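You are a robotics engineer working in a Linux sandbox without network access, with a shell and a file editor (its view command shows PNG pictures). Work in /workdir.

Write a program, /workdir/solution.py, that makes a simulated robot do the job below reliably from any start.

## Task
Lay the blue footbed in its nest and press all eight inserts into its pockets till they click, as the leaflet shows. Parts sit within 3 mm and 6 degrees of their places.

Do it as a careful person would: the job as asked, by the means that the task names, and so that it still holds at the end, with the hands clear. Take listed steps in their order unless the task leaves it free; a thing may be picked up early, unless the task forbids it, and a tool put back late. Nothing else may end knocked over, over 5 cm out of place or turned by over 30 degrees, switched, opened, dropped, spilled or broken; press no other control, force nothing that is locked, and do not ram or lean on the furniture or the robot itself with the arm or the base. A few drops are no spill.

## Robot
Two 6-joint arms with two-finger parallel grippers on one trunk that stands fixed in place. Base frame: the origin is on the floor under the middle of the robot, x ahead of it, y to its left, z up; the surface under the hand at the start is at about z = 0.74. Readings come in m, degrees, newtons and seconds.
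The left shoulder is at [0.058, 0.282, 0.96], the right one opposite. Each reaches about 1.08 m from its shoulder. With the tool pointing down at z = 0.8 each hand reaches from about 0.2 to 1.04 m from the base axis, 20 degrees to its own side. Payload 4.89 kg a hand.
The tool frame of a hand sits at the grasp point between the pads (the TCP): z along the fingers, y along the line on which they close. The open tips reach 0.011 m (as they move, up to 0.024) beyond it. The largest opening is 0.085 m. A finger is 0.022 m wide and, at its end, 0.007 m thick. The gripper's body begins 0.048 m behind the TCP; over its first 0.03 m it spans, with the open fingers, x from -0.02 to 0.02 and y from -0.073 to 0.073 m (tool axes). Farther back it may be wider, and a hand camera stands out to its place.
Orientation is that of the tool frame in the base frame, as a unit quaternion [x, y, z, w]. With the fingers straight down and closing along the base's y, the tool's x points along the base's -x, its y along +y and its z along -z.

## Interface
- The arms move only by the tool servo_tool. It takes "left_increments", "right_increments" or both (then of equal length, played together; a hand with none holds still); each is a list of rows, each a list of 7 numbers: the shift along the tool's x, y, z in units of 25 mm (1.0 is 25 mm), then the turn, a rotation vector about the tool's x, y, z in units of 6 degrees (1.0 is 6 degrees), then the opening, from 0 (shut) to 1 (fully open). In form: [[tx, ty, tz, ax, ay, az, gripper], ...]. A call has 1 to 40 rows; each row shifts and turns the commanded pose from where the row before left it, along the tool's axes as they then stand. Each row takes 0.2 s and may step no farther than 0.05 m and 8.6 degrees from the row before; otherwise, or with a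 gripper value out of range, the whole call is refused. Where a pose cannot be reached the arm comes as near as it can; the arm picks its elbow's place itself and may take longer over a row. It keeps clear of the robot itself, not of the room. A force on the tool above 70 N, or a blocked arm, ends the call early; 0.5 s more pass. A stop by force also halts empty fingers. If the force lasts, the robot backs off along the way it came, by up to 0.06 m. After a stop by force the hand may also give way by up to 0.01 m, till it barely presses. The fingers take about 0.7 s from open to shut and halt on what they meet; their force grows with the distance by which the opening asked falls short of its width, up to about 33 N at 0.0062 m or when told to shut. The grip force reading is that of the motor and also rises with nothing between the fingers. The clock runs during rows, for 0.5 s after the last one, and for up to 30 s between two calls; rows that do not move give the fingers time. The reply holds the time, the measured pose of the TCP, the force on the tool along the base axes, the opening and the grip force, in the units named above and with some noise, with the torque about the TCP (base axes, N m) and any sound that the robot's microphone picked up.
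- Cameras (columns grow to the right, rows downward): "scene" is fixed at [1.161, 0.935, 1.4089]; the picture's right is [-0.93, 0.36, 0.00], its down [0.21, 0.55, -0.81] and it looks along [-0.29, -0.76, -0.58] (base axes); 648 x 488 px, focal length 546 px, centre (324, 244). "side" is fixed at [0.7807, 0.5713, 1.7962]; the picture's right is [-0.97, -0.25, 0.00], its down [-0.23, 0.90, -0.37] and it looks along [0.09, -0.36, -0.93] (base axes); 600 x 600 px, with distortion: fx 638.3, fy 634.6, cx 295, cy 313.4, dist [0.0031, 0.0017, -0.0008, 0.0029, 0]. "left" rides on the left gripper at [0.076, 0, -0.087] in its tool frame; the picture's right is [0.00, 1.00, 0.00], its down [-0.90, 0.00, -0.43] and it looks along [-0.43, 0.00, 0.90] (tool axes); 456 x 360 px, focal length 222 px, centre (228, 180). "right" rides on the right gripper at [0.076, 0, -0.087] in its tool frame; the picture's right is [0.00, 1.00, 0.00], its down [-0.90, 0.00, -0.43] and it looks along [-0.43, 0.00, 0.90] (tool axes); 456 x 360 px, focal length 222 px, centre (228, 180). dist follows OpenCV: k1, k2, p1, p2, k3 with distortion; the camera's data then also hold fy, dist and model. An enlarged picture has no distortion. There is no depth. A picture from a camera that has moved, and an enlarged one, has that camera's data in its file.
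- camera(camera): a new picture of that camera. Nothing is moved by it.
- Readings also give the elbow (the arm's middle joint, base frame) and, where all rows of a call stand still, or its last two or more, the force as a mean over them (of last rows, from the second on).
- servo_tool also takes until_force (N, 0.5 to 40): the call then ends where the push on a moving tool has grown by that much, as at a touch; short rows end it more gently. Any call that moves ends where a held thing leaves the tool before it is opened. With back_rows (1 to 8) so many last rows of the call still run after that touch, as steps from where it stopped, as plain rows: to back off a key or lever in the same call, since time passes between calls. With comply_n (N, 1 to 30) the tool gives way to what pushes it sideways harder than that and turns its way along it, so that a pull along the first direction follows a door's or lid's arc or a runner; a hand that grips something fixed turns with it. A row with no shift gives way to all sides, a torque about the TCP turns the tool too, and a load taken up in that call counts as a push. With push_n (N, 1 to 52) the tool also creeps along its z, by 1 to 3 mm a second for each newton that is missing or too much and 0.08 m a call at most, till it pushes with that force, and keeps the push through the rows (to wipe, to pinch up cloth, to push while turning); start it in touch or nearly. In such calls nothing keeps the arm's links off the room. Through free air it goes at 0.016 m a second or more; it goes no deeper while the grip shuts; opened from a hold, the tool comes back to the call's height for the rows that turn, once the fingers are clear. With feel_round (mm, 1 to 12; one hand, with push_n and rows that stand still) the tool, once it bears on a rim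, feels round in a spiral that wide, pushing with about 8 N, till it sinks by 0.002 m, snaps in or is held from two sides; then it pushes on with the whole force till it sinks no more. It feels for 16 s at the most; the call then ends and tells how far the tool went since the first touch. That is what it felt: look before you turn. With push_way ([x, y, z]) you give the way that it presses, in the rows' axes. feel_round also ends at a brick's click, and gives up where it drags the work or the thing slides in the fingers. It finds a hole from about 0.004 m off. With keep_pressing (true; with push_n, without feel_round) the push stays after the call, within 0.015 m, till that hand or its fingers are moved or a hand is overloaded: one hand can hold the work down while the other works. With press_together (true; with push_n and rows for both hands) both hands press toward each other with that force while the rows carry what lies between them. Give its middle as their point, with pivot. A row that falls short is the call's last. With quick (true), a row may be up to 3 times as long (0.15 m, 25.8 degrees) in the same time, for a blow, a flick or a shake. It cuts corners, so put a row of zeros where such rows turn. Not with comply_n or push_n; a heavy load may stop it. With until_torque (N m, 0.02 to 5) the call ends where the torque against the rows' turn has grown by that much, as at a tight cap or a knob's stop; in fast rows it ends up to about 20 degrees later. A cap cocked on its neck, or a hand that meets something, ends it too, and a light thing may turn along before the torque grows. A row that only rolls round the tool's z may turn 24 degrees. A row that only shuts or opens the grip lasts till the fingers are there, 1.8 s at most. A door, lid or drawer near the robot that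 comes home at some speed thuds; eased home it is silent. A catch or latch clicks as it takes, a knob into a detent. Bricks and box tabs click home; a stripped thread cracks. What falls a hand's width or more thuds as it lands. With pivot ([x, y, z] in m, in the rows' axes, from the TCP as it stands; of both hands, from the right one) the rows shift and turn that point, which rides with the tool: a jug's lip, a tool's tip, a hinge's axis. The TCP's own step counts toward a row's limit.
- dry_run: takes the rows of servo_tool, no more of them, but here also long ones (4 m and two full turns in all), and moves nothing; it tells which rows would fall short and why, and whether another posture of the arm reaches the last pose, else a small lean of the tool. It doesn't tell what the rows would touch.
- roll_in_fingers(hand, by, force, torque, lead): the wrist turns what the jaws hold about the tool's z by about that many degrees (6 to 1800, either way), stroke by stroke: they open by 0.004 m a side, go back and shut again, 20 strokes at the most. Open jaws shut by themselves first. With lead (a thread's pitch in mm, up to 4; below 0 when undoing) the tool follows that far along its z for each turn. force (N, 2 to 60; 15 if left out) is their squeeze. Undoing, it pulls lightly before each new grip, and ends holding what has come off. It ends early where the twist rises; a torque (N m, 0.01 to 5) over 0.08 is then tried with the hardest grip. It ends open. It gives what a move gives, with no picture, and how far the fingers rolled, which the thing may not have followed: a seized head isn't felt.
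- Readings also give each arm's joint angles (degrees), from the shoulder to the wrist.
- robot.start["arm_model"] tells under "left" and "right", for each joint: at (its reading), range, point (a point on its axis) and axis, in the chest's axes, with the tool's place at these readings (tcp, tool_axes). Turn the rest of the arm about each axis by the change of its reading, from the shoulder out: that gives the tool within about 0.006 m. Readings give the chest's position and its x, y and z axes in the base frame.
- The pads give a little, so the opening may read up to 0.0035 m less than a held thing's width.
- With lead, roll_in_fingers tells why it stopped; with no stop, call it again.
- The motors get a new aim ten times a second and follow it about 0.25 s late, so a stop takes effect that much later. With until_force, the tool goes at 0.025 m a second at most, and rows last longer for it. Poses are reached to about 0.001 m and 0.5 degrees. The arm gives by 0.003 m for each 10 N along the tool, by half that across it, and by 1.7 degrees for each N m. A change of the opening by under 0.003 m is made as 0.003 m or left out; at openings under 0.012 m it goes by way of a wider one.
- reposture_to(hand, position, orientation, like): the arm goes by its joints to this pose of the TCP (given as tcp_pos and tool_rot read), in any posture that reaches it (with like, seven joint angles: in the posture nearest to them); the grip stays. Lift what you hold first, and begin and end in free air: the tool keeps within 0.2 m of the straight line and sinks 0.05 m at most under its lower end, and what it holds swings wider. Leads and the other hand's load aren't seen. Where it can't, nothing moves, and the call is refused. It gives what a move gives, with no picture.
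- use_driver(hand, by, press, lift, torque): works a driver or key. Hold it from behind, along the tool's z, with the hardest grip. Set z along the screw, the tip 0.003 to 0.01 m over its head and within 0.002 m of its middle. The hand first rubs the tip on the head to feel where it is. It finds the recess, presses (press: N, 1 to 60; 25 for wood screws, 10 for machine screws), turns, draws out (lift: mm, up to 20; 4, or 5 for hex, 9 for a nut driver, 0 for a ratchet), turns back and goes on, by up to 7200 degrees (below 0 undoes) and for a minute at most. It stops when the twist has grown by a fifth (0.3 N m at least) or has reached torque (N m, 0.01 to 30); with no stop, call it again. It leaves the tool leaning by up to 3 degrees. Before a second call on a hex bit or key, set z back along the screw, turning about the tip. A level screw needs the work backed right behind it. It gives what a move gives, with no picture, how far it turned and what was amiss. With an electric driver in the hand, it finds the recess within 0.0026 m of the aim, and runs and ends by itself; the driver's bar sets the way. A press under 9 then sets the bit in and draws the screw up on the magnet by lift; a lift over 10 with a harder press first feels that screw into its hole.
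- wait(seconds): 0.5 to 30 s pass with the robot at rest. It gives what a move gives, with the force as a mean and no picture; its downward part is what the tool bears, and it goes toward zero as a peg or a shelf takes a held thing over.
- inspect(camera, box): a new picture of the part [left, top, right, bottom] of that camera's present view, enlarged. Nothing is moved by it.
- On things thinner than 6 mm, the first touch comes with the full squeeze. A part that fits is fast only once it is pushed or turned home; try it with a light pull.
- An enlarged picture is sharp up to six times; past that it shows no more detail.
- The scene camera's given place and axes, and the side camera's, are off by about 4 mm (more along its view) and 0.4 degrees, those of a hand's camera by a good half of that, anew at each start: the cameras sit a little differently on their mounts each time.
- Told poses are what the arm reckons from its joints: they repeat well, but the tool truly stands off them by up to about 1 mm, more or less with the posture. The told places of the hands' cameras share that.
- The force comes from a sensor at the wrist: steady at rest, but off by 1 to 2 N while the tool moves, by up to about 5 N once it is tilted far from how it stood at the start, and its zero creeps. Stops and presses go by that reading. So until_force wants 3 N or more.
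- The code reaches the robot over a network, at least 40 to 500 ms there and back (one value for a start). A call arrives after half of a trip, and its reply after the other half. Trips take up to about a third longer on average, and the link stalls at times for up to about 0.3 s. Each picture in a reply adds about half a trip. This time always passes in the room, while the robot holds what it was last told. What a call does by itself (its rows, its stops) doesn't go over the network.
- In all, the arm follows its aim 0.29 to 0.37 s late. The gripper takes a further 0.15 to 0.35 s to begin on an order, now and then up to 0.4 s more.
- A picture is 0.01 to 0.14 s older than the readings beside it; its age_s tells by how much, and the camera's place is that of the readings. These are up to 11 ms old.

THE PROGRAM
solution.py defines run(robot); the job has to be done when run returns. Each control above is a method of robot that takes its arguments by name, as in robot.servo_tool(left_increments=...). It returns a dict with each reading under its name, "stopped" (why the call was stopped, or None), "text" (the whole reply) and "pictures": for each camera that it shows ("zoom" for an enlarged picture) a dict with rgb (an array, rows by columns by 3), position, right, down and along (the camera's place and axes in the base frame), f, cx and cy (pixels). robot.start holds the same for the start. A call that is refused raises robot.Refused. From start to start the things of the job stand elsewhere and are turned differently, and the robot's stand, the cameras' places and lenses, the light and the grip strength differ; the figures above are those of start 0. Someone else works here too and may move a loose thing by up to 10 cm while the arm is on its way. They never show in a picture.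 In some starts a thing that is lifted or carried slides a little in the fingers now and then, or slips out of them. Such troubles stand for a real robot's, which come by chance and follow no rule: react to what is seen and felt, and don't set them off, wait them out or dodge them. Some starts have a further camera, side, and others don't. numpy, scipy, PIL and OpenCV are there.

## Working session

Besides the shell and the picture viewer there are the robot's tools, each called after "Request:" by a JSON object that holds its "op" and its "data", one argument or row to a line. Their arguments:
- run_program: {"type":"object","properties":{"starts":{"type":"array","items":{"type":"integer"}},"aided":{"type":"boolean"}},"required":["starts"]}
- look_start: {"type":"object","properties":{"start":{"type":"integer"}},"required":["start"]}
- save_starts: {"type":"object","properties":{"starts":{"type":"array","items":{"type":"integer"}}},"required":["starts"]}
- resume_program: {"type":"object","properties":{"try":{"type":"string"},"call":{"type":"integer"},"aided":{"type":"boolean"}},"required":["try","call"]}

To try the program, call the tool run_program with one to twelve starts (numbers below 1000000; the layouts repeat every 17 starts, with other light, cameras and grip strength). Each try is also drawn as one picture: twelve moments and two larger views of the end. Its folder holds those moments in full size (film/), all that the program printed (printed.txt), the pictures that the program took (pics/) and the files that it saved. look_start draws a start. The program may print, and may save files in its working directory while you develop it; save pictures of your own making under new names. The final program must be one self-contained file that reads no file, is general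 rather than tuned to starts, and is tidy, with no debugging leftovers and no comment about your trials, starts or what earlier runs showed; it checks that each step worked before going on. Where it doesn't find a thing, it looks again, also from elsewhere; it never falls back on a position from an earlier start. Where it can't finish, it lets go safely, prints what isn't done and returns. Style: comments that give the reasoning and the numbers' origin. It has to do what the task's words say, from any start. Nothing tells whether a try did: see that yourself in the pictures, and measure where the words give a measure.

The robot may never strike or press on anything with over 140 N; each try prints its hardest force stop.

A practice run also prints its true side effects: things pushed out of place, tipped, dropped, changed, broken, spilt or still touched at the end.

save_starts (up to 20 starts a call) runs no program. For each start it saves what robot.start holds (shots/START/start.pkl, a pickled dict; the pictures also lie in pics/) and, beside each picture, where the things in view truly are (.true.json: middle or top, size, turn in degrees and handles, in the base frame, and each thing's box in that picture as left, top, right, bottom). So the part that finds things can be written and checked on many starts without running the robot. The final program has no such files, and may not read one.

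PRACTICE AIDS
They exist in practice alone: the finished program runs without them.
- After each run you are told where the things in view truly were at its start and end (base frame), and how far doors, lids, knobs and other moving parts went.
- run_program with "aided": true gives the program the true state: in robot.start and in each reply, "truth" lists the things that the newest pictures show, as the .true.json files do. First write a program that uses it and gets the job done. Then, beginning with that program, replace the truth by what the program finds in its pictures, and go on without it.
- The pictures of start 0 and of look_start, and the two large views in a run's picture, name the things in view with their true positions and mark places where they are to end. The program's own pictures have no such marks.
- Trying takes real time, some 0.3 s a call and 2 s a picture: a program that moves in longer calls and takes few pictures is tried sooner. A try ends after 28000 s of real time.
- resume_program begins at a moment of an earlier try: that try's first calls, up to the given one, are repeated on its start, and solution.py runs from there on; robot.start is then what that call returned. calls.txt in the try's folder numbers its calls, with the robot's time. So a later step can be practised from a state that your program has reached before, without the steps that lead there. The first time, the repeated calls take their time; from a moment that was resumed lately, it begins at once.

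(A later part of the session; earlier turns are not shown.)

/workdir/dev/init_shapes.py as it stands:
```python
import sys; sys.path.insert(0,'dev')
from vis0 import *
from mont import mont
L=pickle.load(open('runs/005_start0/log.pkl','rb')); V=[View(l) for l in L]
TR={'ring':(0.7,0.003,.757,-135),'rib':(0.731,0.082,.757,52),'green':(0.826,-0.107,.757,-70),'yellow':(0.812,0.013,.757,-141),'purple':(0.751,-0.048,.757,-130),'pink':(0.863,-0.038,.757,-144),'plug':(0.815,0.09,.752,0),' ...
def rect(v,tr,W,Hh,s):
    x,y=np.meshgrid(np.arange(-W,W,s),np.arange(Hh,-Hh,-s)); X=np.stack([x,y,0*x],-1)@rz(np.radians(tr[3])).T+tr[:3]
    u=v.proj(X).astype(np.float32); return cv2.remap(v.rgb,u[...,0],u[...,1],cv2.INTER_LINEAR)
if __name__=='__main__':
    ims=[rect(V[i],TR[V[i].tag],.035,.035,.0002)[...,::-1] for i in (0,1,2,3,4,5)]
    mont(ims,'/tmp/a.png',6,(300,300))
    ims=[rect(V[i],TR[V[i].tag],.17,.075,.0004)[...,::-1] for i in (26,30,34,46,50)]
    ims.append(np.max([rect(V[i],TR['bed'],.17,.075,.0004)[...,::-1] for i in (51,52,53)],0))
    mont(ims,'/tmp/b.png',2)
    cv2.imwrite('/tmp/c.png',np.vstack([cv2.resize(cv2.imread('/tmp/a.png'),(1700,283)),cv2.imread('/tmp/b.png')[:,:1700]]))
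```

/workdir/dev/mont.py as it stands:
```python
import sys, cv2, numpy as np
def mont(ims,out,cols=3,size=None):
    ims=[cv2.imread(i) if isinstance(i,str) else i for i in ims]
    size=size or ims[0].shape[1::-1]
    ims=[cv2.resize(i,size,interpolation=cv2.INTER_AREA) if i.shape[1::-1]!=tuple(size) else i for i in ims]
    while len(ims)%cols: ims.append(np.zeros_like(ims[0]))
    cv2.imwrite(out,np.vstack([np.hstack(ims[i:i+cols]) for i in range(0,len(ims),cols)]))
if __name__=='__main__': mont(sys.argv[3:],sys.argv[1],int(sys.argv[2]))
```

```bash
cd /workdir; python3 - <<'E'
import sys; sys.path.insert(0,'dev')
import pickle, cv2
from mont import mont
ims=[]
for s in (2,4,8,15):
    L=pickle.load(open(f'runs/008_start{s}/log.pkl','rb')); ims+=[l['rgb'][...,::-1] for l in L if l['tag']=='survey']
    ims+=[l['rgb'][...,::-1] for l in L if l['tag']=={2:'heel plug wide',4:'heel plug wide',8:'arch rib wide',15:'pink toe cushion wide'}[s]][:1]
mont(ims,'/tmp/a.png',4)
E
```

```text
(no output)
```

View /tmp/a.png

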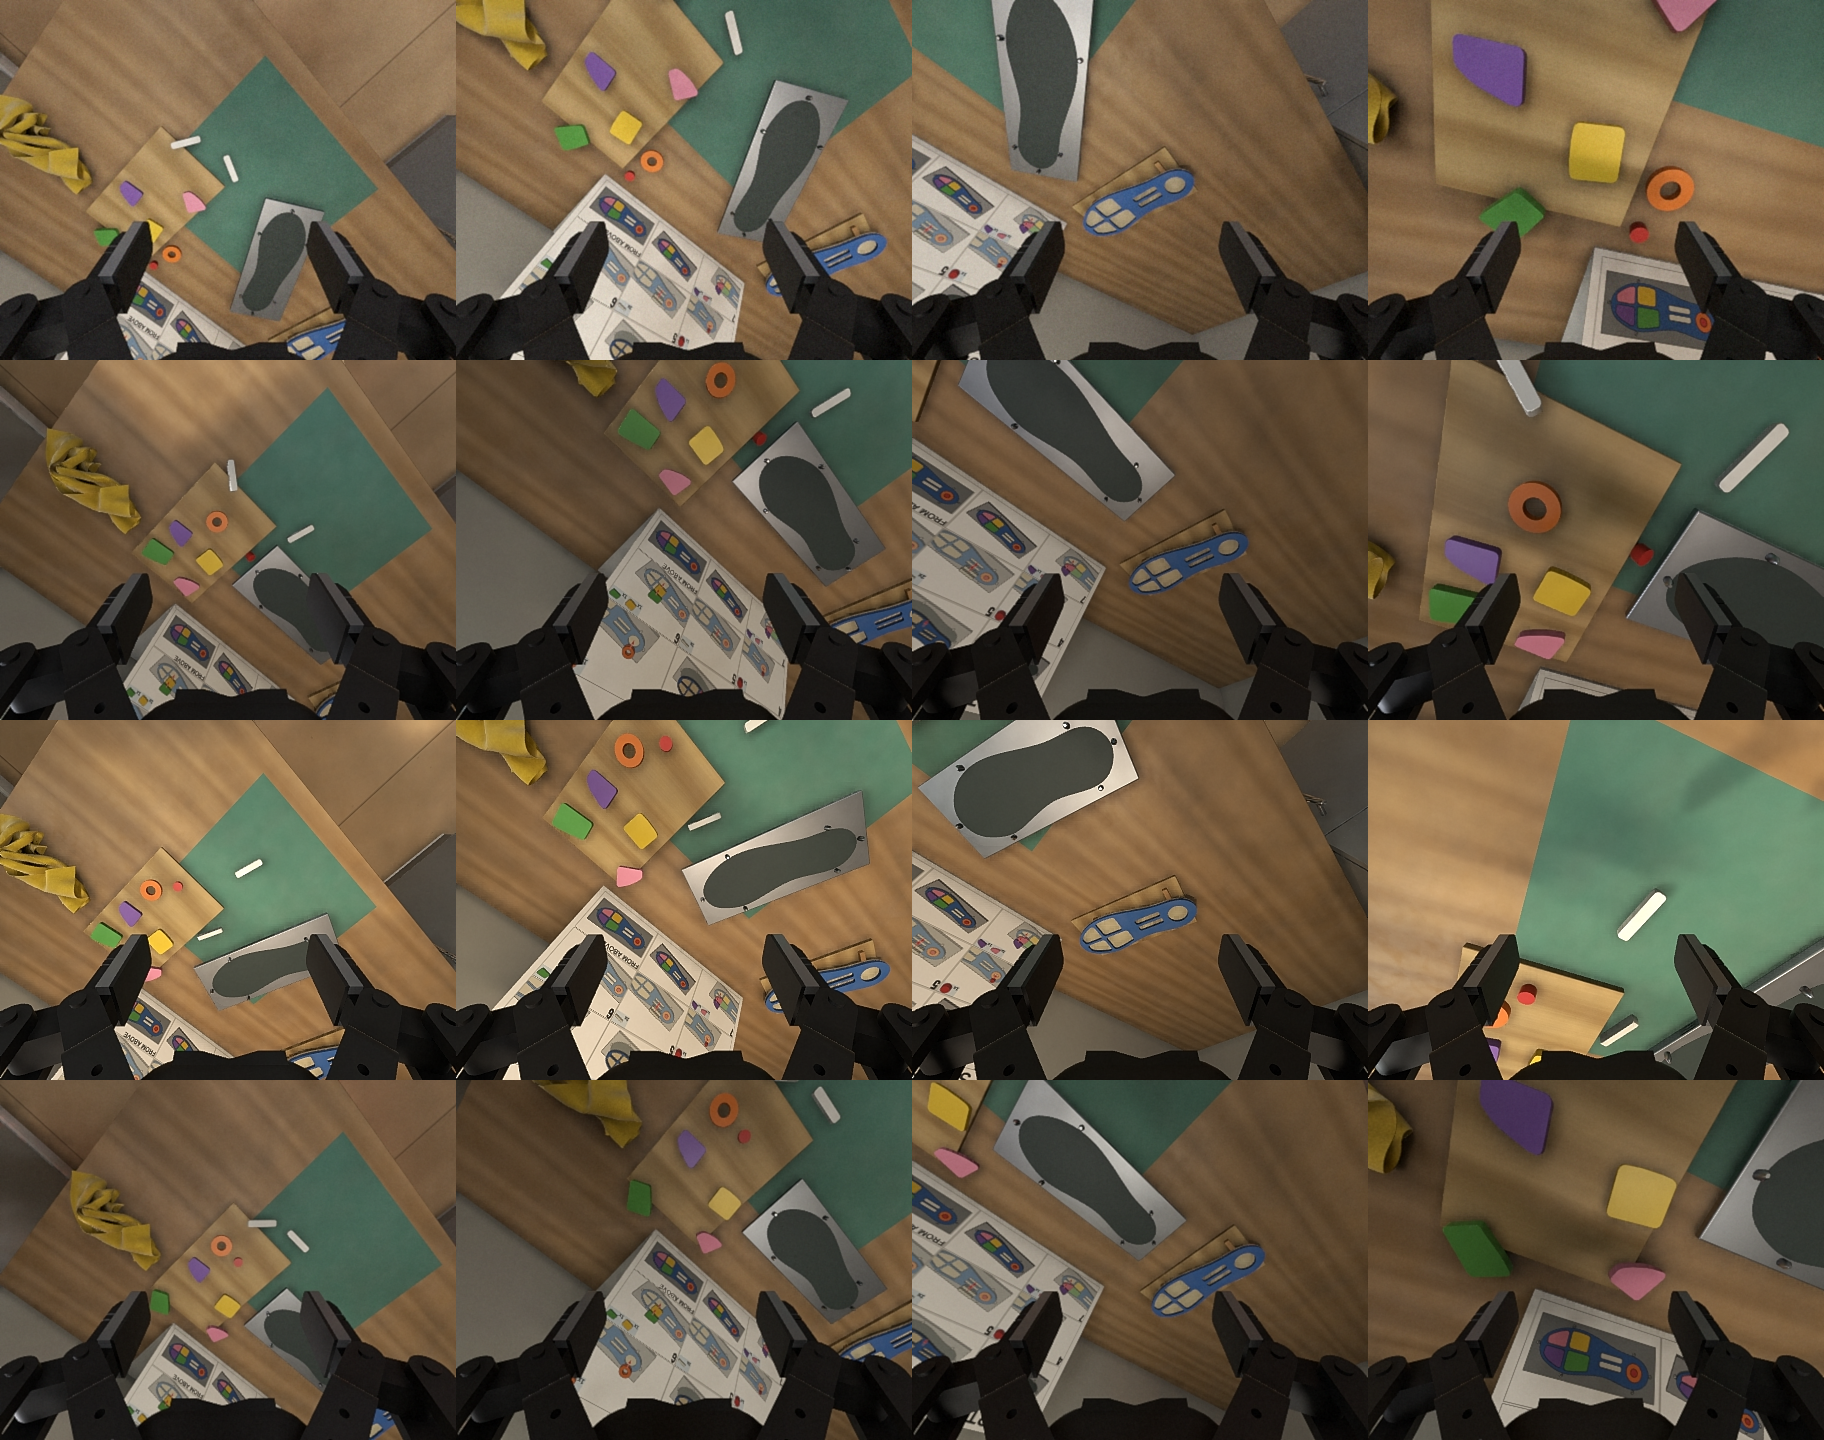

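```bash
cd /workdir; ls; ls dev runs; cat dev/base.py; cat dev/vis0.py
```

```text
dev
lsstarts.py
pics
runs
shots
solution.py
start0
dev:
base.py
bed0.pkl
bedfit.py
bundle.py
colstat.py
e1.py
e2.py
e3.py
e4.py
e5.py
gen_shapes.py
init_shapes.py
maps.py
mont.py
reach.py
shapes0.pkl
show.py
vis0.py

runs:
002_start3
003_start3
004_start0
005_start0
006_start0
008_start1
008_start12
008_start15
008_start16
008_start2
008_start4
008_start6
008_start8
import numpy as np, cv2, pickle
from scipy.spatial.transform import Rotation as Rot
def unit(v): v=np.asarray(v,float); return v/np.linalg.norm(v)
def rotv(v): return Rot.from_rotvec(v).as_matrix()
def rz(a): return rotv([0,0,a])
DOWN=np.diag([-1.,1,-1])
def tool(yaw,lean=0.):
    """yaw 0: camera toward the robot (-x). lean>0: fingers point away from camera side"""
    return rz(np.radians(yaw))@rotv([0,-np.radians(lean),0])@DOWN
def tip(w): return 0.011+np.sqrt(0.0575**2-(0.037-(0.085-w)/2)**2)-0.044
class H:
    def __init__(s,robot,side='left'):
        s.r=robot; s.side=side; s.take(robot.start); s.g=s.opening/0.085; s.g=min(1,s.g); s.log=[]
    def take(s,r):
        s.last=r
        if s.side+'_tcp_pos' in r:
            s.p=np.array(r[s.side+'_tcp_pos']); s.R=Rot.from_quat(r[s.side+'_tool_rot']).as_matrix()
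            s.opening=r[s.side+'_opening']; s.F=np.array(r[s.side+'_wrist_force']); s.q=r[s.side+'_joint angles']
        return r
    def rows(s,p0,R0,p,R,step=0.03,turn=7):
        rv=Rot.from_matrix(R0.T@R).as_rotvec()
        n=int(max(1,np.ceil(np.linalg.norm(p-p0)/step),np.ceil(np.degrees(np.linalg.norm(rv))/turn)))
        out=[];Rc=R0
        for i in range(n):
            out.append([*(Rc.T@(p-p0)/n/0.025),*(np.degrees(rv)/n/6),s.g]); Rc=Rc@rotv(rv/n)
        return out
    def servo(s,rows,**k):
        return s.take(s.r.servo_tool(**{s.side+'_increments':[[float(x) for x in r] for r in rows]},**k))
    def go(s,p,R=None,step=0.03,still=1,**k):
        p=np.array(p,float); R=s.R if R is None else R
        rows=s.rows(s.p,s.R,p,R,step)+[[0]*6+[s.g]]*still
        for i in range(0,len(rows),40): r=s.servo(rows[i:i+40],**k)
        print('go t=%.1f'%r['time'],p.round(4),'err mm',((s.p-p)*1e3).round(2),'deg',np.degrees(Rot.from_matrix(s.R@R.T).as_rotvec()).round(2),'q',s.q,'F',s.F,r['stopped'],list(r.get('pictures',{})))
        return r
    def grip(s,w,n=4):
        s.g=w/0.085; r=s.servo([[0]*6+[s.g]]*n); print('grip',w,s.opening,r[s.side+'_grip_force'],s.F,r['stopped']); return r
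    def pic(s,box=None,tag=''):
        r=s.r.camera(camera=s.side) if box is None else s.r.inspect(camera=s.side,box=[float(b) for b in box])
        c=r['pictures'][s.side if box is None else 'zoom']
        s.log.append(dict(c,p=s.p,R=s.R,opening=s.opening,tag=tag)); return c
    def zoom(s,X,rad,tag=''):
        C=s.p+s.R@[0.076,0,-0.087]; M=s.R@np.array([[0,1,0],[-0.9028,0,-0.43],[-0.43,0,0.9028]]).T
        v=M.T@(np.array(X)-C); u=222.5*v[:2]/v[2]+[228,180]; h=max(30,222.5*rad/v[2]); w=h*456/360
        return s.pic([max(0,u[0]-w),max(0,u[1]-h),min(456,u[0]+w),min(360,u[1]+h)],tag)
    def save(s,name='log.pkl'): pickle.dump(s.log,open(name,'wb'))
def ik(p,R,side='left'):
    sg=1 if side=='left' else -1
    b=np.array([0.06,0.42*sg,0.96]); z=R[:,2]; d=np.array(p)-0.242*z-b
    phi=np.arctan2(d[1],d[0])+sg*np.arcsin(0.1341/np.hypot(d[0],d[1]))
    u=np.array([np.cos(phi),np.sin(phi),0]); n=np.array([-u[1],u[0],0])
    a=-unit(np.cross(n,z)); P=d-0.1*a; r,h=P@u,P[2]; L=np.hypot(r,h)
    c=(L*L-0.425**2-0.392**2)/(2*0.425*0.392)
    q6=np.arctan2(R[:,1]@-a,R[:,0]@-a)
    return L,np.degrees([-sg*phi,np.arccos(np.clip(c,-1,1)),q6])
import numpy as np, cv2, pickle
from base import *
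CAM_T=np.array([0.076,0,-0.087])
class View:
    def __init__(s,l):
        s.C=np.array(l['position']); M=np.array([l['right'],l['down'],l['along']]).T
        U,_,V=np.linalg.svd(M); s.M=U@V; s.f=l['f']; s.c=np.array([l['cx'],l['cy']])-0.5
        s.rgb=l['rgb']; s.img=cv2.GaussianBlur(np.sqrt(l['rgb'].astype(np.float32)+8),(0,0),0.8); s.tag=l.get('tag'); s.l=l
        s.C0,s.M0=s.C,s.M
    def cal(s,x): s.C=s.C0+s.M0@x[:3]; s.M=s.M0@rotv(x[3:6])
    def proj(s,X): v=(X-s.C)@s.M; return s.f*v[...,:2]/v[...,2:]+s.c
    def back(s,uv,z):
        d=np.concatenate([(uv-s.c)/s.f,np.ones(uv.shape[:-1]+(1,))],-1)@s.M.T
        return s.C+d*((z-s.C[2])/d[...,2:])
def resample(P,step):
    Q=np.vstack([P,P[:1]]); d=np.r_[0,np.cumsum(np.linalg.norm(np.diff(Q,axis=0),axis=1))]
    t=np.linspace(0,d[-1],int(round(d[-1]/step)),endpoint=False)
    return np.c_[np.interp(t,d,Q[:,0]),np.interp(t,d,Q[:,1])]
def normals(P):
    t=np.roll(P,-1,0)-np.roll(P,1,0); t/=np.linalg.norm(t,axis=1)[:,None]; return np.c_[t[:,1],-t[:,0]]
def edges(v,X,T,N,r):
    """innermost sharp step along the outward normal; returns image points, normals, strength"""
    u=v.proj(X); t=v.proj(X+1e-4*T)-u; t/=np.linalg.norm(t,axis=1)[:,None]; n=np.c_[t[:,1],-t[:,0]]
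    n*=np.sign(((v.proj(X+1e-4*N)-u)*n).sum(1))[:,None]
    o=np.arange(-r-1,r+1.01,0.5)
    G=(u[:,None,None]+o[None,:,None,None]*n[:,None,None]+np.arange(-2,3)[None,None,:,None]*t[:,None,None]).astype(np.float32)
    pr=cv2.remap(v.img,G[...,0].reshape(len(u),-1),G[...,1].reshape(len(u),-1),cv2.INTER_LINEAR,borderMode=cv2.BORDER_REPLICATE).reshape(len(u),len(o),5,3).mean(2)
    g=np.linalg.norm(pr[:,4:]-pr[:,:-4],axis=2); o=o[2:-2]
    pk=(g[:,1:-1]>=g[:,:-2])&(g[:,1:-1]>g[:,2:])&(g[:,1:-1]>np.maximum(0.35,0.35*g.max(1))[:,None])
    k=pk.argmax(1)+1; i=np.arange(len(u)); a,b,c=g[i,k-1],g[i,k],g[i,k+1]
    off=o[k]+0.25*(a-c)/np.minimum(a-2*b+c,-1e-6)
    h,w=v.img.shape[:2]
    ok=pk.any(1)&(u[:,0]>r+3)&(u[:,1]>r+3)&(u[:,0]<w-r-4)&(u[:,1]<h-r-4)
    return u+off[:,None]*n,n,b*ok
```

```bash
cd /workdir; cat dev/gen_shapes.py; python3 dev/gen_shapes.py; cat dev/e5.py; cat dev/bundle.py | head -150
```

```text
import sys; sys.path.insert(0,'dev')
from vis0 import *
from scipy.ndimage import gaussian_filter1d
import textwrap
S,pose,cal=pickle.load(open('dev/shapes0.pkl','rb'))
def straighten(P):
    N=normals(gaussian_filter1d(P,1.5,axis=0,mode='wrap')); num=den=0
    for ax,sg in ((0,-1),(0,1),(1,1),(1,-1)):
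        m=N[:,ax]*sg>np.cos(np.radians(3))
        if m.sum()<8: continue
        a=P[m,1-ax]; b=P[m,ax]; c=np.polyfit(a,b,1); r=(b-np.polyval(c,a)).std()
        ang=c[0]*(1 if ax else -1); print('   edge',ax,sg,m.sum(),round(np.degrees(ang),2),round(r*1e3,3))
        if ax==0 or (abs(np.ptp(a))>.03 and r<4e-5): w=a.var()*m.sum(); num+=w*ang; den+=w
    P=P@rz(-num/den)[:2,:2].T; return P-(P.max(0)+P.min(0))/2
def simp(P,eps,sm=1):
    P=2*gaussian_filter1d(P,sm,axis=0,mode='wrap')-gaussian_filter1d(P,sm*2**.5,axis=0,mode='wrap')
    return cv2.approxPolyDP((P*1e3).astype(np.float32)[:,None],eps,True)[:,0]
def fmt(k,Q): return '\n'.join(textwrap.wrap(' '.join(f'{x:.1f},{y:.1f}' for x,y in Q),92))
if __name__=='__main__':
  for k in ('rib','green','yellow','purple','pink'):
    print(k); P=straighten(S[k]); Q=simp(P,.07); print(len(Q),np.ptp(P,axis=0)*1e3); print(fmt(k,Q))
  P=S['sole']; Q=simp(P,.12); print(len(Q)); print(fmt('sole',Q))
rib
   edge 1 1 58 0.0 0.016
   edge 1 -1 58 0.03 0.015
31 [55.77529041 11.89722067]
-27.8,2.6 -27.8,-2.3 -27.7,-3.1 -27.4,-3.8 -27.0,-4.5 -26.5,-5.0 -25.9,-5.5 -25.1,-5.8
-24.3,-5.9 24.0,-5.9 24.8,-5.9 25.5,-5.7 26.3,-5.4 26.9,-4.9 27.4,-4.3 27.7,-3.6 27.8,-2.8
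27.9,2.2 27.8,3.0 27.5,3.8 27.0,4.5 26.5,5.1 25.8,5.5 25.1,5.8 24.3,5.9 -24.1,5.9 -25.6,5.6
-26.3,5.3 -26.9,4.8 -27.4,4.1 -27.6,3.4
green
   edge 0 -1 27 -0.95 0.014
   edge 0 1 37 -1.09 0.031
   edge 1 -1 51 -0.97 0.028
46 [53.84062034 41.92396234]
26.0,18.6 24.9,19.9 24.2,20.3 23.4,20.7 22.6,20.9 21.8,20.9 18.5,20.8 16.1,20.6 5.6,19.2
1.6,18.5 -21.4,13.1 -23.9,12.6 -24.6,12.4 -25.3,11.9 -25.9,11.4 -26.3,10.7 -26.6,9.9
-26.8,8.3 -26.9,6.6 -26.9,-14.5 -26.7,-16.2 -26.4,-17.8 -26.1,-18.5 -25.6,-19.2 -25.0,-19.7
-24.4,-20.2 -23.6,-20.5 -22.9,-20.7 -21.2,-20.9 -1.7,-20.9 1.6,-21.0 9.7,-20.8 21.1,-21.0
21.9,-20.9 23.5,-20.5 24.2,-20.2 24.8,-19.7 25.9,-18.5 26.2,-17.9 26.7,-16.3 26.8,-14.7
26.7,-11.5 26.9,-4.9 26.8,9.7 26.9,16.3 26.7,17.1
yellow
   edge 0 -1 32 -0.33 0.016
   edge 0 1 33 -0.74 0.014
   edge 1 1 41 -0.58 0.013
   edge 1 -1 15 -0.84 0.18
37 [45.84315772 40.26726838]
-21.5,18.4 -22.0,17.7 -22.4,17.0 -22.6,16.2 -22.9,14.7 -22.8,-11.9 -22.7,-13.5 -22.3,-15.1
-22.0,-15.9 -21.5,-16.6 -20.9,-17.1 -18.6,-18.1 -17.0,-18.6 -11.4,-19.3 -5.8,-19.7 6.3,-20.1
18.4,-19.2 20.0,-18.7 20.7,-18.3 21.9,-17.2 22.3,-16.5 22.5,-15.7 22.8,-13.3 22.9,14.1
22.7,15.7 22.3,17.2 21.9,17.9 20.8,19.0 20.1,19.4 19.4,19.7 17.8,20.0 17.0,20.1 -17.0,20.1
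-18.6,19.9 -19.4,19.8 -20.2,19.4 -20.9,19.0
purple
   edge 0 -1 31 0.19 0.017
   edge 0 1 11 -0.27 0.031
   edge 1 -1 40 -0.11 0.022
34 [44.5788358  36.85764843]
-21.4,16.6 -21.8,15.9 -22.0,15.1 -22.3,13.5 -22.1,-12.9 -22.0,-14.5 -21.8,-15.3 -21.4,-16.0
-20.3,-17.2 -19.6,-17.7 -18.8,-18.0 -18.0,-18.2 -16.4,-18.3 16.5,-18.4 18.1,-18.3 19.7,-17.8
20.4,-17.4 21.4,-16.2 22.0,-14.7 22.3,-13.1 22.3,-3.2 21.9,-1.7 21.3,-0.2 20.9,0.5 20.4,1.1
14.2,6.6 12.8,7.4 7.0,10.6 -12.2,17.7 -13.8,18.0 -17.9,18.4 -18.7,18.4 -19.5,18.2 -20.2,17.7
pink
   edge 0 -1 32 -0.15 0.016
   edge 1 1 41 -0.3 0.013
37 [44.89069471 38.31537943]
-21.7,-16.5 -20.7,-17.8 -20.2,-18.4 -19.6,-18.8 -18.8,-19.1 -18.0,-19.2 -16.4,-19.0
-14.1,-18.4 -4.2,-14.6 0.9,-12.1 4.3,-10.0 13.7,-3.6 19.1,1.2 20.7,3.0 21.1,3.7 22.2,5.9
22.4,6.7 22.4,7.5 21.9,14.8 21.6,16.4 21.2,17.1 20.8,17.7 20.1,18.2 19.4,18.6 18.6,18.8
17.0,19.1 -16.2,19.2 -17.9,19.0 -18.7,18.9 -20.2,18.2 -20.8,17.7 -21.8,16.4 -22.1,15.7
-22.3,14.9 -22.4,13.3 -22.4,-13.4 -22.2,-15.0
80
137.2,1.3 137.1,7.1 136.5,11.0 135.4,14.8 133.1,20.3 131.1,23.7 128.8,26.9 126.1,29.8
121.6,33.7 116.6,37.0 111.2,39.8 103.6,43.0 95.9,45.8 88.0,48.0 82.0,49.2 75.9,50.0
69.8,50.3 61.6,50.0 51.4,48.8 43.3,47.3 17.1,41.7 3.0,39.1 -7.2,37.7 -17.5,37.0 -27.7,37.1
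-37.9,38.2 -44.0,39.1 -72.3,44.2 -82.5,45.5 -86.6,45.8 -90.7,45.8 -98.9,45.3 -102.9,44.8
-108.7,43.3 -112.5,41.8 -116.1,40.0 -121.0,36.8 -125.5,32.9 -128.1,30.0 -130.5,27.0
-133.4,22.0 -135.5,16.7 -135.9,14.9 -136.2,11.4 -136.0,6.1 -135.3,2.4 -134.7,0.7 -132.3,-4.5
-129.0,-9.3 -125.0,-13.6 -120.3,-17.3 -115.1,-20.4 -109.5,-22.7 -103.6,-24.4 -97.6,-25.6
-85.3,-27.0 -62.8,-28.6 -50.6,-30.3 -32.6,-34.2 3.2,-43.4 19.3,-47.1 27.4,-48.6 35.5,-49.8
47.8,-50.8 56.1,-50.9 64.3,-50.4 72.4,-49.4 80.4,-47.8 88.3,-45.6 96.0,-42.9 103.4,-39.5
108.7,-36.6 115.5,-32.1 120.3,-28.5 126.2,-23.0 130.2,-18.4 133.3,-13.5 135.7,-8.1
136.7,-4.4 137.0,-2.5
def run(robot):
    h=H(robot); r=H(robot,'right')
    r.go([0.36,-0.36,1.08])
    T={}
    def note(rr):
        for t in rr.get('truth',[]): T[(t['name'],tuple(t['centre']))]=t
    note(robot.start)
    for p,l in (([0.62,0.12,1.08],-8),([0.80,0.05,1.05],0),([0.88,0.38,1.05],10)):
        h.go(p,tool(0,l),step=0.045); h.pic(tag='survey')
    rr=robot.camera(camera='scene'); note(rr); h.log.append(dict(rr['pictures']['scene'],tag='scene'))
    note(robot.camera(camera='left'))
    things=list(T.values())
    for t in things:
        if t.get('size',[1])[0]>.06: continue
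        X=np.array(t['centre']); d=X[:2]-[.06,.42]; yaw=np.degrees(np.arctan2(d[1],d[0])); u=np.r_[unit(d),0]; n=np.cross([0,0,1],u)
        for sgn in (-1,1):
            R=tool(yaw); p=X-u*0.025+n*0.04*sgn+[0,0,0.09]
            while ik(p,R)[0]>0.80: p=p-u*0.005
            h.go(p,R,step=0.045)
            if sgn<0: h.pic(tag=t['name']+' wide')
            h.zoom(X,0.045,t['name']); h.log[-1]['truth']=t
    h.log.append(dict(tag='truth',things=things))
    print([t for t in things if 'leaflet' in t['name'] or 'board' in t['name']])
    h.save()
import sys; sys.path.insert(0,'dev')
from init_shapes import *
from scipy.optimize import least_squares
from scipy.ndimage import gaussian_filter1d
def contour(im,W,Hh,s,seed,thr):
    f=cv2.GaussianBlur(np.log(im.astype(np.float32)+10),(0,0),1.5); c=f-f.mean(2,keepdims=True)
    i,j=int((Hh-seed[1])/s),int((seed[0]+W)/s)
    m=(np.linalg.norm(c-c[i-3:i+3,j-3:j+3].mean((0,1)),axis=2)<thr).astype(np.uint8)
    return m
def outl(m,W,Hh,s):
    cs,_=cv2.findContours(m,cv2.RETR_EXTERNAL,cv2.CHAIN_APPROX_NONE); c=max(cs,key=cv2.contourArea)[:,0].astype(float)
    P=np.c_[c[:,0]*s-W,Hh-c[:,1]*s]; P=gaussian_filter1d(P,3,axis=0,mode='wrap')
    if cv2.contourArea(P.astype(np.float32),True)<0: P=P[::-1]
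    return P
def circ(r,n): a=np.arange(n)*2*np.pi/n; return r*np.c_[np.cos(a),np.sin(a)]
S={'ring':circ(.02,120),'plug':circ(.009,60)}
for i in (1,2,3,4,5):
    k=V[i].tag; im=rect(V[i],TR[k],.035,.035,.0002); m=contour(im,.035,.035,.0002,(0,-.004),.17)
    P=resample(outl(m,.035,.035,.0002),.0008); S[k]=P-(P.max(0)+P.min(0))/2
im=rect(V[34],TR['nest'],.17,.075,.0004); g=cv2.GaussianBlur(im.astype(np.float32),(0,0),1.5); m=((g[...,0]<78)&(g[...,0]-g[...,1]<3)&(g[...,0]>25)).astype(np.uint8); m[:40]=0
m=cv2.morphologyEx(m,cv2.MORPH_OPEN,cv2.getStructuringElement(cv2.MORPH_ELLIPSE,(41,41)))
P=resample(outl(m,.17,.075,.0004),.002); S['sole']=P-(P.max(0)+P.min(0))/2; print(np.ptp(P,axis=0))
for v in V:
    if v.tag=='nest': v.tag='sole'
TR['sole']=TR['nest']
keys=list(S); views=[v for v in V if v.tag in S]
pose={k:np.array([*TR[k][:3],np.radians(TR[k][3]),1]) for k in keys}
cal=np.array([0,0.0,0,0,0,0]); 
hp=sorted({tuple(v.C0) for v in views}); 
grp={}
for v in views:
    for g in grp:
        if np.linalg.norm(np.array(g)-v.C0)<.001: v.g=grp[g]; break
    else: grp[tuple(v.C0)]=v.g=len(grp)
nu=np.zeros((len(grp),3))
def W3(k,p,P=None):
    P=S[k] if P is None else P
    return p[4]*np.c_[P,0*P[:,0]]@rz(p[3]).T+p[:3]
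def setv(v,cal,nu): v.cal(cal); v.C=v.C+nu[v.g]
for it,rmm in enumerate([5,4,3,3,2,2,1.5,1,1,.7,.7,.7,.5,.5,.5]):
    obs=[]
    for v in views:
        setv(v,cal,nu); k=v.tag; X=W3(k,pose[k]); N=np.c_[normals(S[k]),0*X[:,0]]@rz(pose[k][3]).T; T=np.cross([0,0,1],N)
        r=int(max(2,rmm*1e-3*v.f/np.linalg.norm(X.mean(0)-v.C)))+1
        u,n,w=edges(v,X,T,N,r); ok=w>0; obs.append((v,ok,u[ok],n[ok]))
    def unpack(x): return x[:6],{k:x[6+5*i:11+5*i] for i,k in enumerate(keys)},x[6+5*len(keys):].reshape(-1,3)
    def res(x):
        c,p,nn=unpack(x); out=[]
        for v,ok,u,n in obs:
            setv(v,c,nn); out.append(((v.proj(W3(v.tag,p[v.tag])[ok])-u)*n).sum(1)*.3)
        pr=[c[:3]/.003,c[3:]/.004,nn.ravel()/.0002]+[[(p[k][2]-TR[k][2])/(.0003 if k!='sole' else .003)] for k in keys]+[[(p[k][3]-np.radians(TR[k][3]))*(1e3 if k in('ring','plug') else 1e-3)] for k in keys]
        return np.concatenate(out+pr)
    x=np.concatenate([cal]+[pose[k] for k in keys]+[nu.ravel()])
    for _ in range(3):
        r0=res(x); J=np.array([(res(x+1e-6*e)-r0)/1e-6 for e in np.eye(len(x))]).T
        sc=.3*max(.5,rmm*1.5) ; w=1/(1+(r0/sc)**2); w[-(6+nu.size+2*len(keys)):]=1
        x=x-np.linalg.solve(J.T@(J*w[:,None])+1e-3*np.eye(len(x)),J.T@(w*r0))
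    cal,pose,nu=unpack(x); medr=np.median(abs(res(x)))/.3
    for k in keys: S[k]=S[k]*pose[k][4]; pose[k][4]=1
    print(it,'med px',medr,'cal',(cal[:3]*1e3).round(2),np.degrees(cal[3:]).round(3),'nu',nu.std(0)*1e3)
    if it>=2:
        for k in keys:
            D=[]
            for v,ok,u,n in obs:
                if v.tag!=k: continue
                setv(v,cal,nu); Q=((v.back(u,pose[k][2])-pose[k][:3])@rz(pose[k][3]))[:,:2]
                d=np.full(len(ok),np.nan); d[ok]=((Q-S[k][ok])*normals(S[k])[ok]).sum(1); D.append(d)
            d=np.nan_to_num(np.nanmedian(D,0))
            if k in('ring','plug'): d[:]=0
            d=gaussian_filter1d(d,1 if k!='sole' else 2,mode='wrap')
            P=S[k]+d[:,None]*normals(S[k]); P=P if it>11 else 2*gaussian_filter1d(P,1,axis=0,mode='wrap')-gaussian_filter1d(P,2**.5,axis=0,mode='wrap')
            S[k]=P
for k in keys: print(k,(np.ptp(S[k],axis=0)*1e3).round(2),pose[k][:3].round(4),np.degrees(pose[k][3]).round(2))
pickle.dump((S,pose,cal),open('dev/shapes0.pkl','wb'))


im=np.full((900,1800,3),255,np.uint8)
for i,k in enumerate(keys):
    o,sc=((130+255*i,130),4500) if k!='sole' else ((900,580),6000)
    for p in S[k]: cv2.circle(im,(int(o[0]+p[0]*sc),int(o[1]-p[1]*sc)),2,(0,0,0),-1)
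cv2.imwrite('/tmp/a.png',im)
```

View /workdir/start0/pics/000_scene.png

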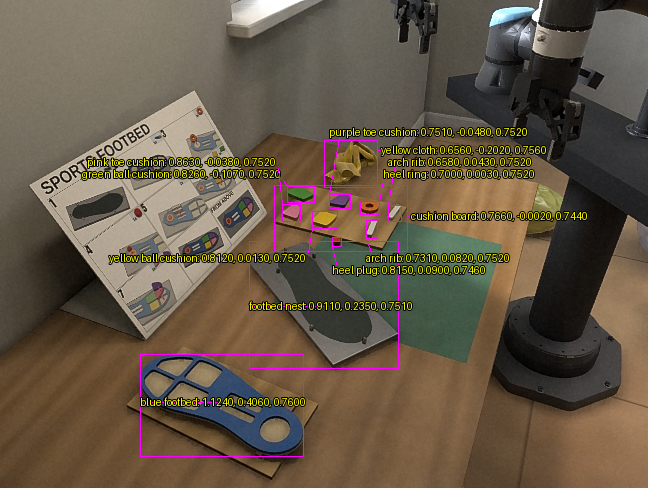

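```bash
cd /workdir; cat dev/reach.py | head -30; cat dev/e4.py; cat dev/show.py dev/mont.py; python3 -c "
import json
t=json.load(open('shots/0/pics/000_scene.true.json')); print(json.dumps(t)[:2500])"; ls shots/0/pics; cat dev/bedfit.py
```

```text
import sys,json,glob; sys.path.insert(0,'dev')
from base import *
def truth(i):
    th={}
    for f in sorted(glob.glob(f'shots/{i}/pics/*.true.json')):
        for t in json.load(open(f))['things']: th[(t['name'],tuple(t['centre']))]=t
    return list(th.values())
if __name__=='__main__':
  for i in range(17):
    T=truth(i); b=[t for t in T if t['name']=='blue footbed'][0]; n=[t for t in T if t['name']=='footbed nest'][0]
    def at(b,x,y): return np.array(b['centre'])+rz(np.radians(b['yaw']))@[x,y,0]
    def minlean(P,yaw,w):
        for l in range(0,70):
            R=tool(yaw,l)
            if ik(P-R[:,2]*tip(w),R)[0]<0.812: return l
    out=[minlean(at(b,x,.012),b['yaw']+s,.07) for x in (-.092,-.06,-.035) for s in (0,)]
    rim=minlean(at(b,-.096,.013)+[0,.028,0],0,.017)
    pk=[]
    for x,y in ((-.096,.013),(-.035,0),(.046,.023),(.046,-.023),(.099,.02),(.099,-.02)):
        P=at(n,x,y)+[0,0,.012]; pk.append(minlean(P,np.degrees(np.arctan2(P[1]-.42,P[0]-.06))+8,.04))
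    far=[(t['name'][:6],minlean(np.array(t['centre']),np.degrees(np.arctan2(t['centre'][1]-.42,t['centre'][0]-.06))+8,.04)) for t in T if t.get('size',[1])[0]<.06]
    print(i,'bed yaw',b['yaw'],'across',out,'rim',rim,'| nest',n['yaw'],pk,[f for f in far if f[1]])
def side(robot,X,rad,cam='scene'):
    c=robot.start['pictures'][cam]; M=np.array([c['right'],c['down'],c['along']]); v=M@(np.array(X)-c['position']); u=c['f']*v[:2]/v[2]+[c['cx'],c['cy']]; h=c['f']*rad/v[2]
    robot.inspect(camera=cam,box=[float(x) for x in (max(0,u[0]-h*1.33),max(0,u[1]-h),min(c['rgb'].shape[1],u[0]+h*1.33),min(c['rgb'].shape[0],u[1]+h))])
def run(robot):
    h=H(robot); r=H(robot,'right')
    r.go([0.4,-0.5,1.05])
    R=tool(0,26); Hc=np.array([1.0694,0.4861,0.765])
    corner=Hc+[-0.004,0.0295,-0.0055]
    p=corner-R[:,2]*tip(0.017)-R[:,0]*0.011
    print(ik(p,R))
    h.g=0.03/0.085
    h.go(p+[-0.02,0,0.05],R); h.go(p+[0,0,0.015],R); h.zoom(Hc,0.05)
    h.go(p+[0,0,-0.004],R,until_force=4)
    h.go(h.p+[0,0,0.0],R)
    F0=np.array(robot.wait(seconds=1)['left_mean force']); print(F0)
    h.go(p+[0,0,0.001],R)
    side(robot,Hc,0.06)
    h.grip(0.0,1); h.zoom(Hc,0.05)
    h.go(h.p+[0,0,0.01],R,step=0.005);  side(robot,Hc+[0.05,-0.06,0],0.13)
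    h.go(h.p+[-0.01,0,0.03],R,step=0.005);  side(robot,Hc+[0.05,-0.06,0.03],0.13); h.pic()
    rr=robot.wait(seconds=3); print(rr['text'])
    side(robot,Hc+[0.05,-0.06,0.03],0.13); h.pic()
    h.save()
import sys,glob; sys.path.insert(0,'/workdir/dev')
from mont import mont
d=sorted(glob.glob(f'/workdir/runs/{int(sys.argv[1]):03d}_*'))[0]
fs=[f for f in sorted(glob.glob(d+'/pics/*.png')) if '/000_' not in f]
a=int(sys.argv[2]) if len(sys.argv)>2 else 0; b=int(sys.argv[3]) if len(sys.argv)>3 else len(fs); cols=int(sys.argv[4]) if len(sys.argv)>4 else 4
print(len(fs),[f.split('/')[-1][:-4] for f in fs[a:b]])
w=min(456,1600//cols); mont(fs[a:b],'/tmp/a.png',cols,(w,w*360//456))
import sys, cv2, numpy as np
def mont(ims,out,cols=3,size=None):
    ims=[cv2.imread(i) if isinstance(i,str) else i for i in ims]
    size=size or ims[0].shape[1::-1]
    ims=[cv2.resize(i,size,interpolation=cv2.INTER_AREA) if i.shape[1::-1]!=tuple(size) else i for i in ims]
    while len(ims)%cols: ims.append(np.zeros_like(ims[0]))
    cv2.imwrite(out,np.vstack([np.hstack(ims[i:i+cols]) for i in range(0,len(ims),cols)]))
if __name__=='__main__': mont(sys.argv[3:],sys.argv[1],int(sys.argv[2]))
{"time_s": 0.0, "things": [{"name": "footbed nest", "centre": [0.911, 0.235, 0.751], "size": [0.31, 0.13, 0.023], "yaw": 100.0, "tilt": 0, "foot_top_z": [0.74, 0.763], "box": [249, 241, 398, 368]}, {"name": "blue footbed", "centre": [1.124, 0.406, 0.76], "size": [0.275, 0.101, 0.009], "yaw": -48.0, "tilt": 0, "foot_top_z": [0.756, 0.765], "box": [140, 354, 303, 456]}, {"name": "heel ring", "centre": [0.7, 0.003, 0.752], "size": [0.04, 0.04, 0.009], "yaw": -135.0, "tilt": 0, "foot_top_z": [0.748, 0.757], "box": [360, 201, 379, 214]}, {"name": "arch rib", "centre": [0.731, 0.082, 0.752], "size": [0.056, 0.012, 0.009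], "yaw": 52.0, "tilt": 0, "foot_top_z": [0.748, 0.757], "box": [366, 220, 377, 238]}, {"name": "arch rib", "centre": [0.658, 0.043, 0.752], "size": [0.056, 0.012, 0.009], "yaw": -138.0, "tilt": 0, "foot_top_z": [0.748, 0.757], "box": [388, 205, 401, 221]}, {"name": "green ball cushion", "centre": [0.826, -0.107, 0.752], "size": [0.054, 0.042, 0.009], "yaw": -70.0, "tilt": 0, "foot_top_z": [0.748, 0.757], "box": [287, 186, 314, 202]}, {"name": "yellow ball cushion", "centre": [0.812, 0.013, 0.752], "size": [0.046, 0.041, 0.009], "yaw": -141.0, "tilt": 0, "foot_top_z": [0.748, 0.757], "box": [312, 211, 337, 228]}, {"name": "purple toe cushion", "centre": [0.751, -0.048, 0.752], "size": [0.045, 0.037, 0.009], "yaw": -130.0, "tilt": 0, "foot_top_z": [0.748, 0.757], "box": [329, 194, 350, 208]}, {"name": "pink toe cushion", "centre": [0.863, -0.038, 0.752], "size": [0.045, 0.039, 0.009], "yaw": -144.0, "tilt": 0, "foot_top_z": [0.748, 0.757], "box": [282, 204, 300, 221]}, {"name": "heel plug", "centre": [0.815, 0.09, 0.746], "size": [0.018, 0.018, 0.012], "yaw": 1.0, "tilt": 0, "foot_top_z": [0.74, 0.752], "box": [332, 237, 341, 246]}, {"name": "yellow cloth", "centre": [0.656, -0.202, 0.756], "corners": [[0.561, -0.271, 0.741], [0.625, -0.282, 0.744], [0.749, -0.148, 0.765], [0.716, -0.115, 0.761]], "top_z": 0.796, "own_corners": [[0.622, -0.174, 0.759], [0.561, -0.271, 0.741], [0.658, -0.136, 0.751], [0.731, -0.177, 0.745]], "lies_open": 0.23, "box": [324, 140, 377, 187]}, {"name": "cushion board", "centre": [0.766, -0.002, 0.744], "size": [0.17, 0.25, 0.008], "yaw": -135.0, "tilt": 0, "foot_top_z": [0.74, 0.748], "box": [274, 185, 407, 251]}]}
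000_left.json
000_left.png
000_left.true.json
000_right.json
000_right.png
000_right.true.json
000_scene.json
000_scene.png
000_scene.true.json
000_side.json
000_side.png
000_side.true.json
import sys; sys.path.insert(0,'dev')
from init_shapes import *
S,pose,cal=pickle.load(open('dev/shapes0.pkl','rb'))
PK=[('ring',-.096,.013),('rib',-.035,.0138),('rib',-.035,-.0054),('green',.0444,.0226),('yellow',.0476,-.0238),('purple',.0992,.0194),('pink',.0992,-.022)]
x=np.array([1.125,.405,.765,np.radians(-48),1,1]+[a for k,px,py in PK for a in (px,py,0,.0005)])
def pts(x):
    P=[S['sole']*x[4:6]]; N=[normals(S['sole'])]
    for i,(k,_,_) in enumerate(PK):
        a=x[6+4*i:10+4*i]; R=rz(a[2])[:2,:2]; n=normals(S[k])@R.T; P.append(S[k]@R.T+a[:2]+a[3]*n); N.append(-n)
    P=np.vstack(P); N=np.vstack(N); R=rz(x[3])
    return np.c_[P,0*P[:,0]]@R.T+x[:3],np.c_[N,0*P[:,0]]@R.T
vs=[V[i] for i in (51,52,53,54)]
for v in vs: v.cal(cal)
x0=x.copy()
for rmm in (2.5,2.5,2,2,1.5,1,1,.7,.7):
    X,N=pts(x); obs=[]
    for v in vs:
        u,n,w=edges(v,X,np.cross([0,0,1],N),N,int(rmm*3)+1); ok=w>0; obs.append((v,ok,u[ok],n[ok]))
    def res(x):
        X,_=pts(x); return np.concatenate([((v.proj(X[ok])-u)*n).sum(1) for v,ok,u,n in obs]+[[(x[2]-.765)*1e4,x[8]*1e4]])
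    for _ in range(4):
        r0=res(x); J=np.array([(res(x+1e-6*e)-r0)/1e-6 for e in np.eye(len(x))]).T; w=1/(1+(r0/rmm)**2); w[-2:]=1
        x=x-np.linalg.solve(J.T@(J*w[:,None])+1e-3*np.eye(len(x)),J.T@(w*r0))
    print(np.median(abs(res(x))))
print(x[:3],np.degrees(x[3]),x[4:6])
for i,p in enumerate(PK): a=x[6+4*i:10+4*i]; print(p[0],(a[:2]*1e3).round(2),np.degrees(a[2]).round(2),(a[3]*1e3).round(2))
pickle.dump((PK,x),open('dev/bed0.pkl','wb'))
```

```bash
cd /workdir; cat > /tmp/v.py <<'E'
import sys; sys.path.insert(0,'dev')
import pickle, numpy as np
from mont import mont
ims=[]
for s in (2,4,16):
    L=pickle.load(open(f'runs/008_start{s}/log.pkl','rb'))
    ims+= [l['rgb'] for l in L if l['tag']=='survey']+[l['rgb'] for l in L if l['tag']=='scene']
mont(ims,'/tmp/a.png',4,(456,360))
E
python3 /tmp/v.py
```

```text
(no output)
```

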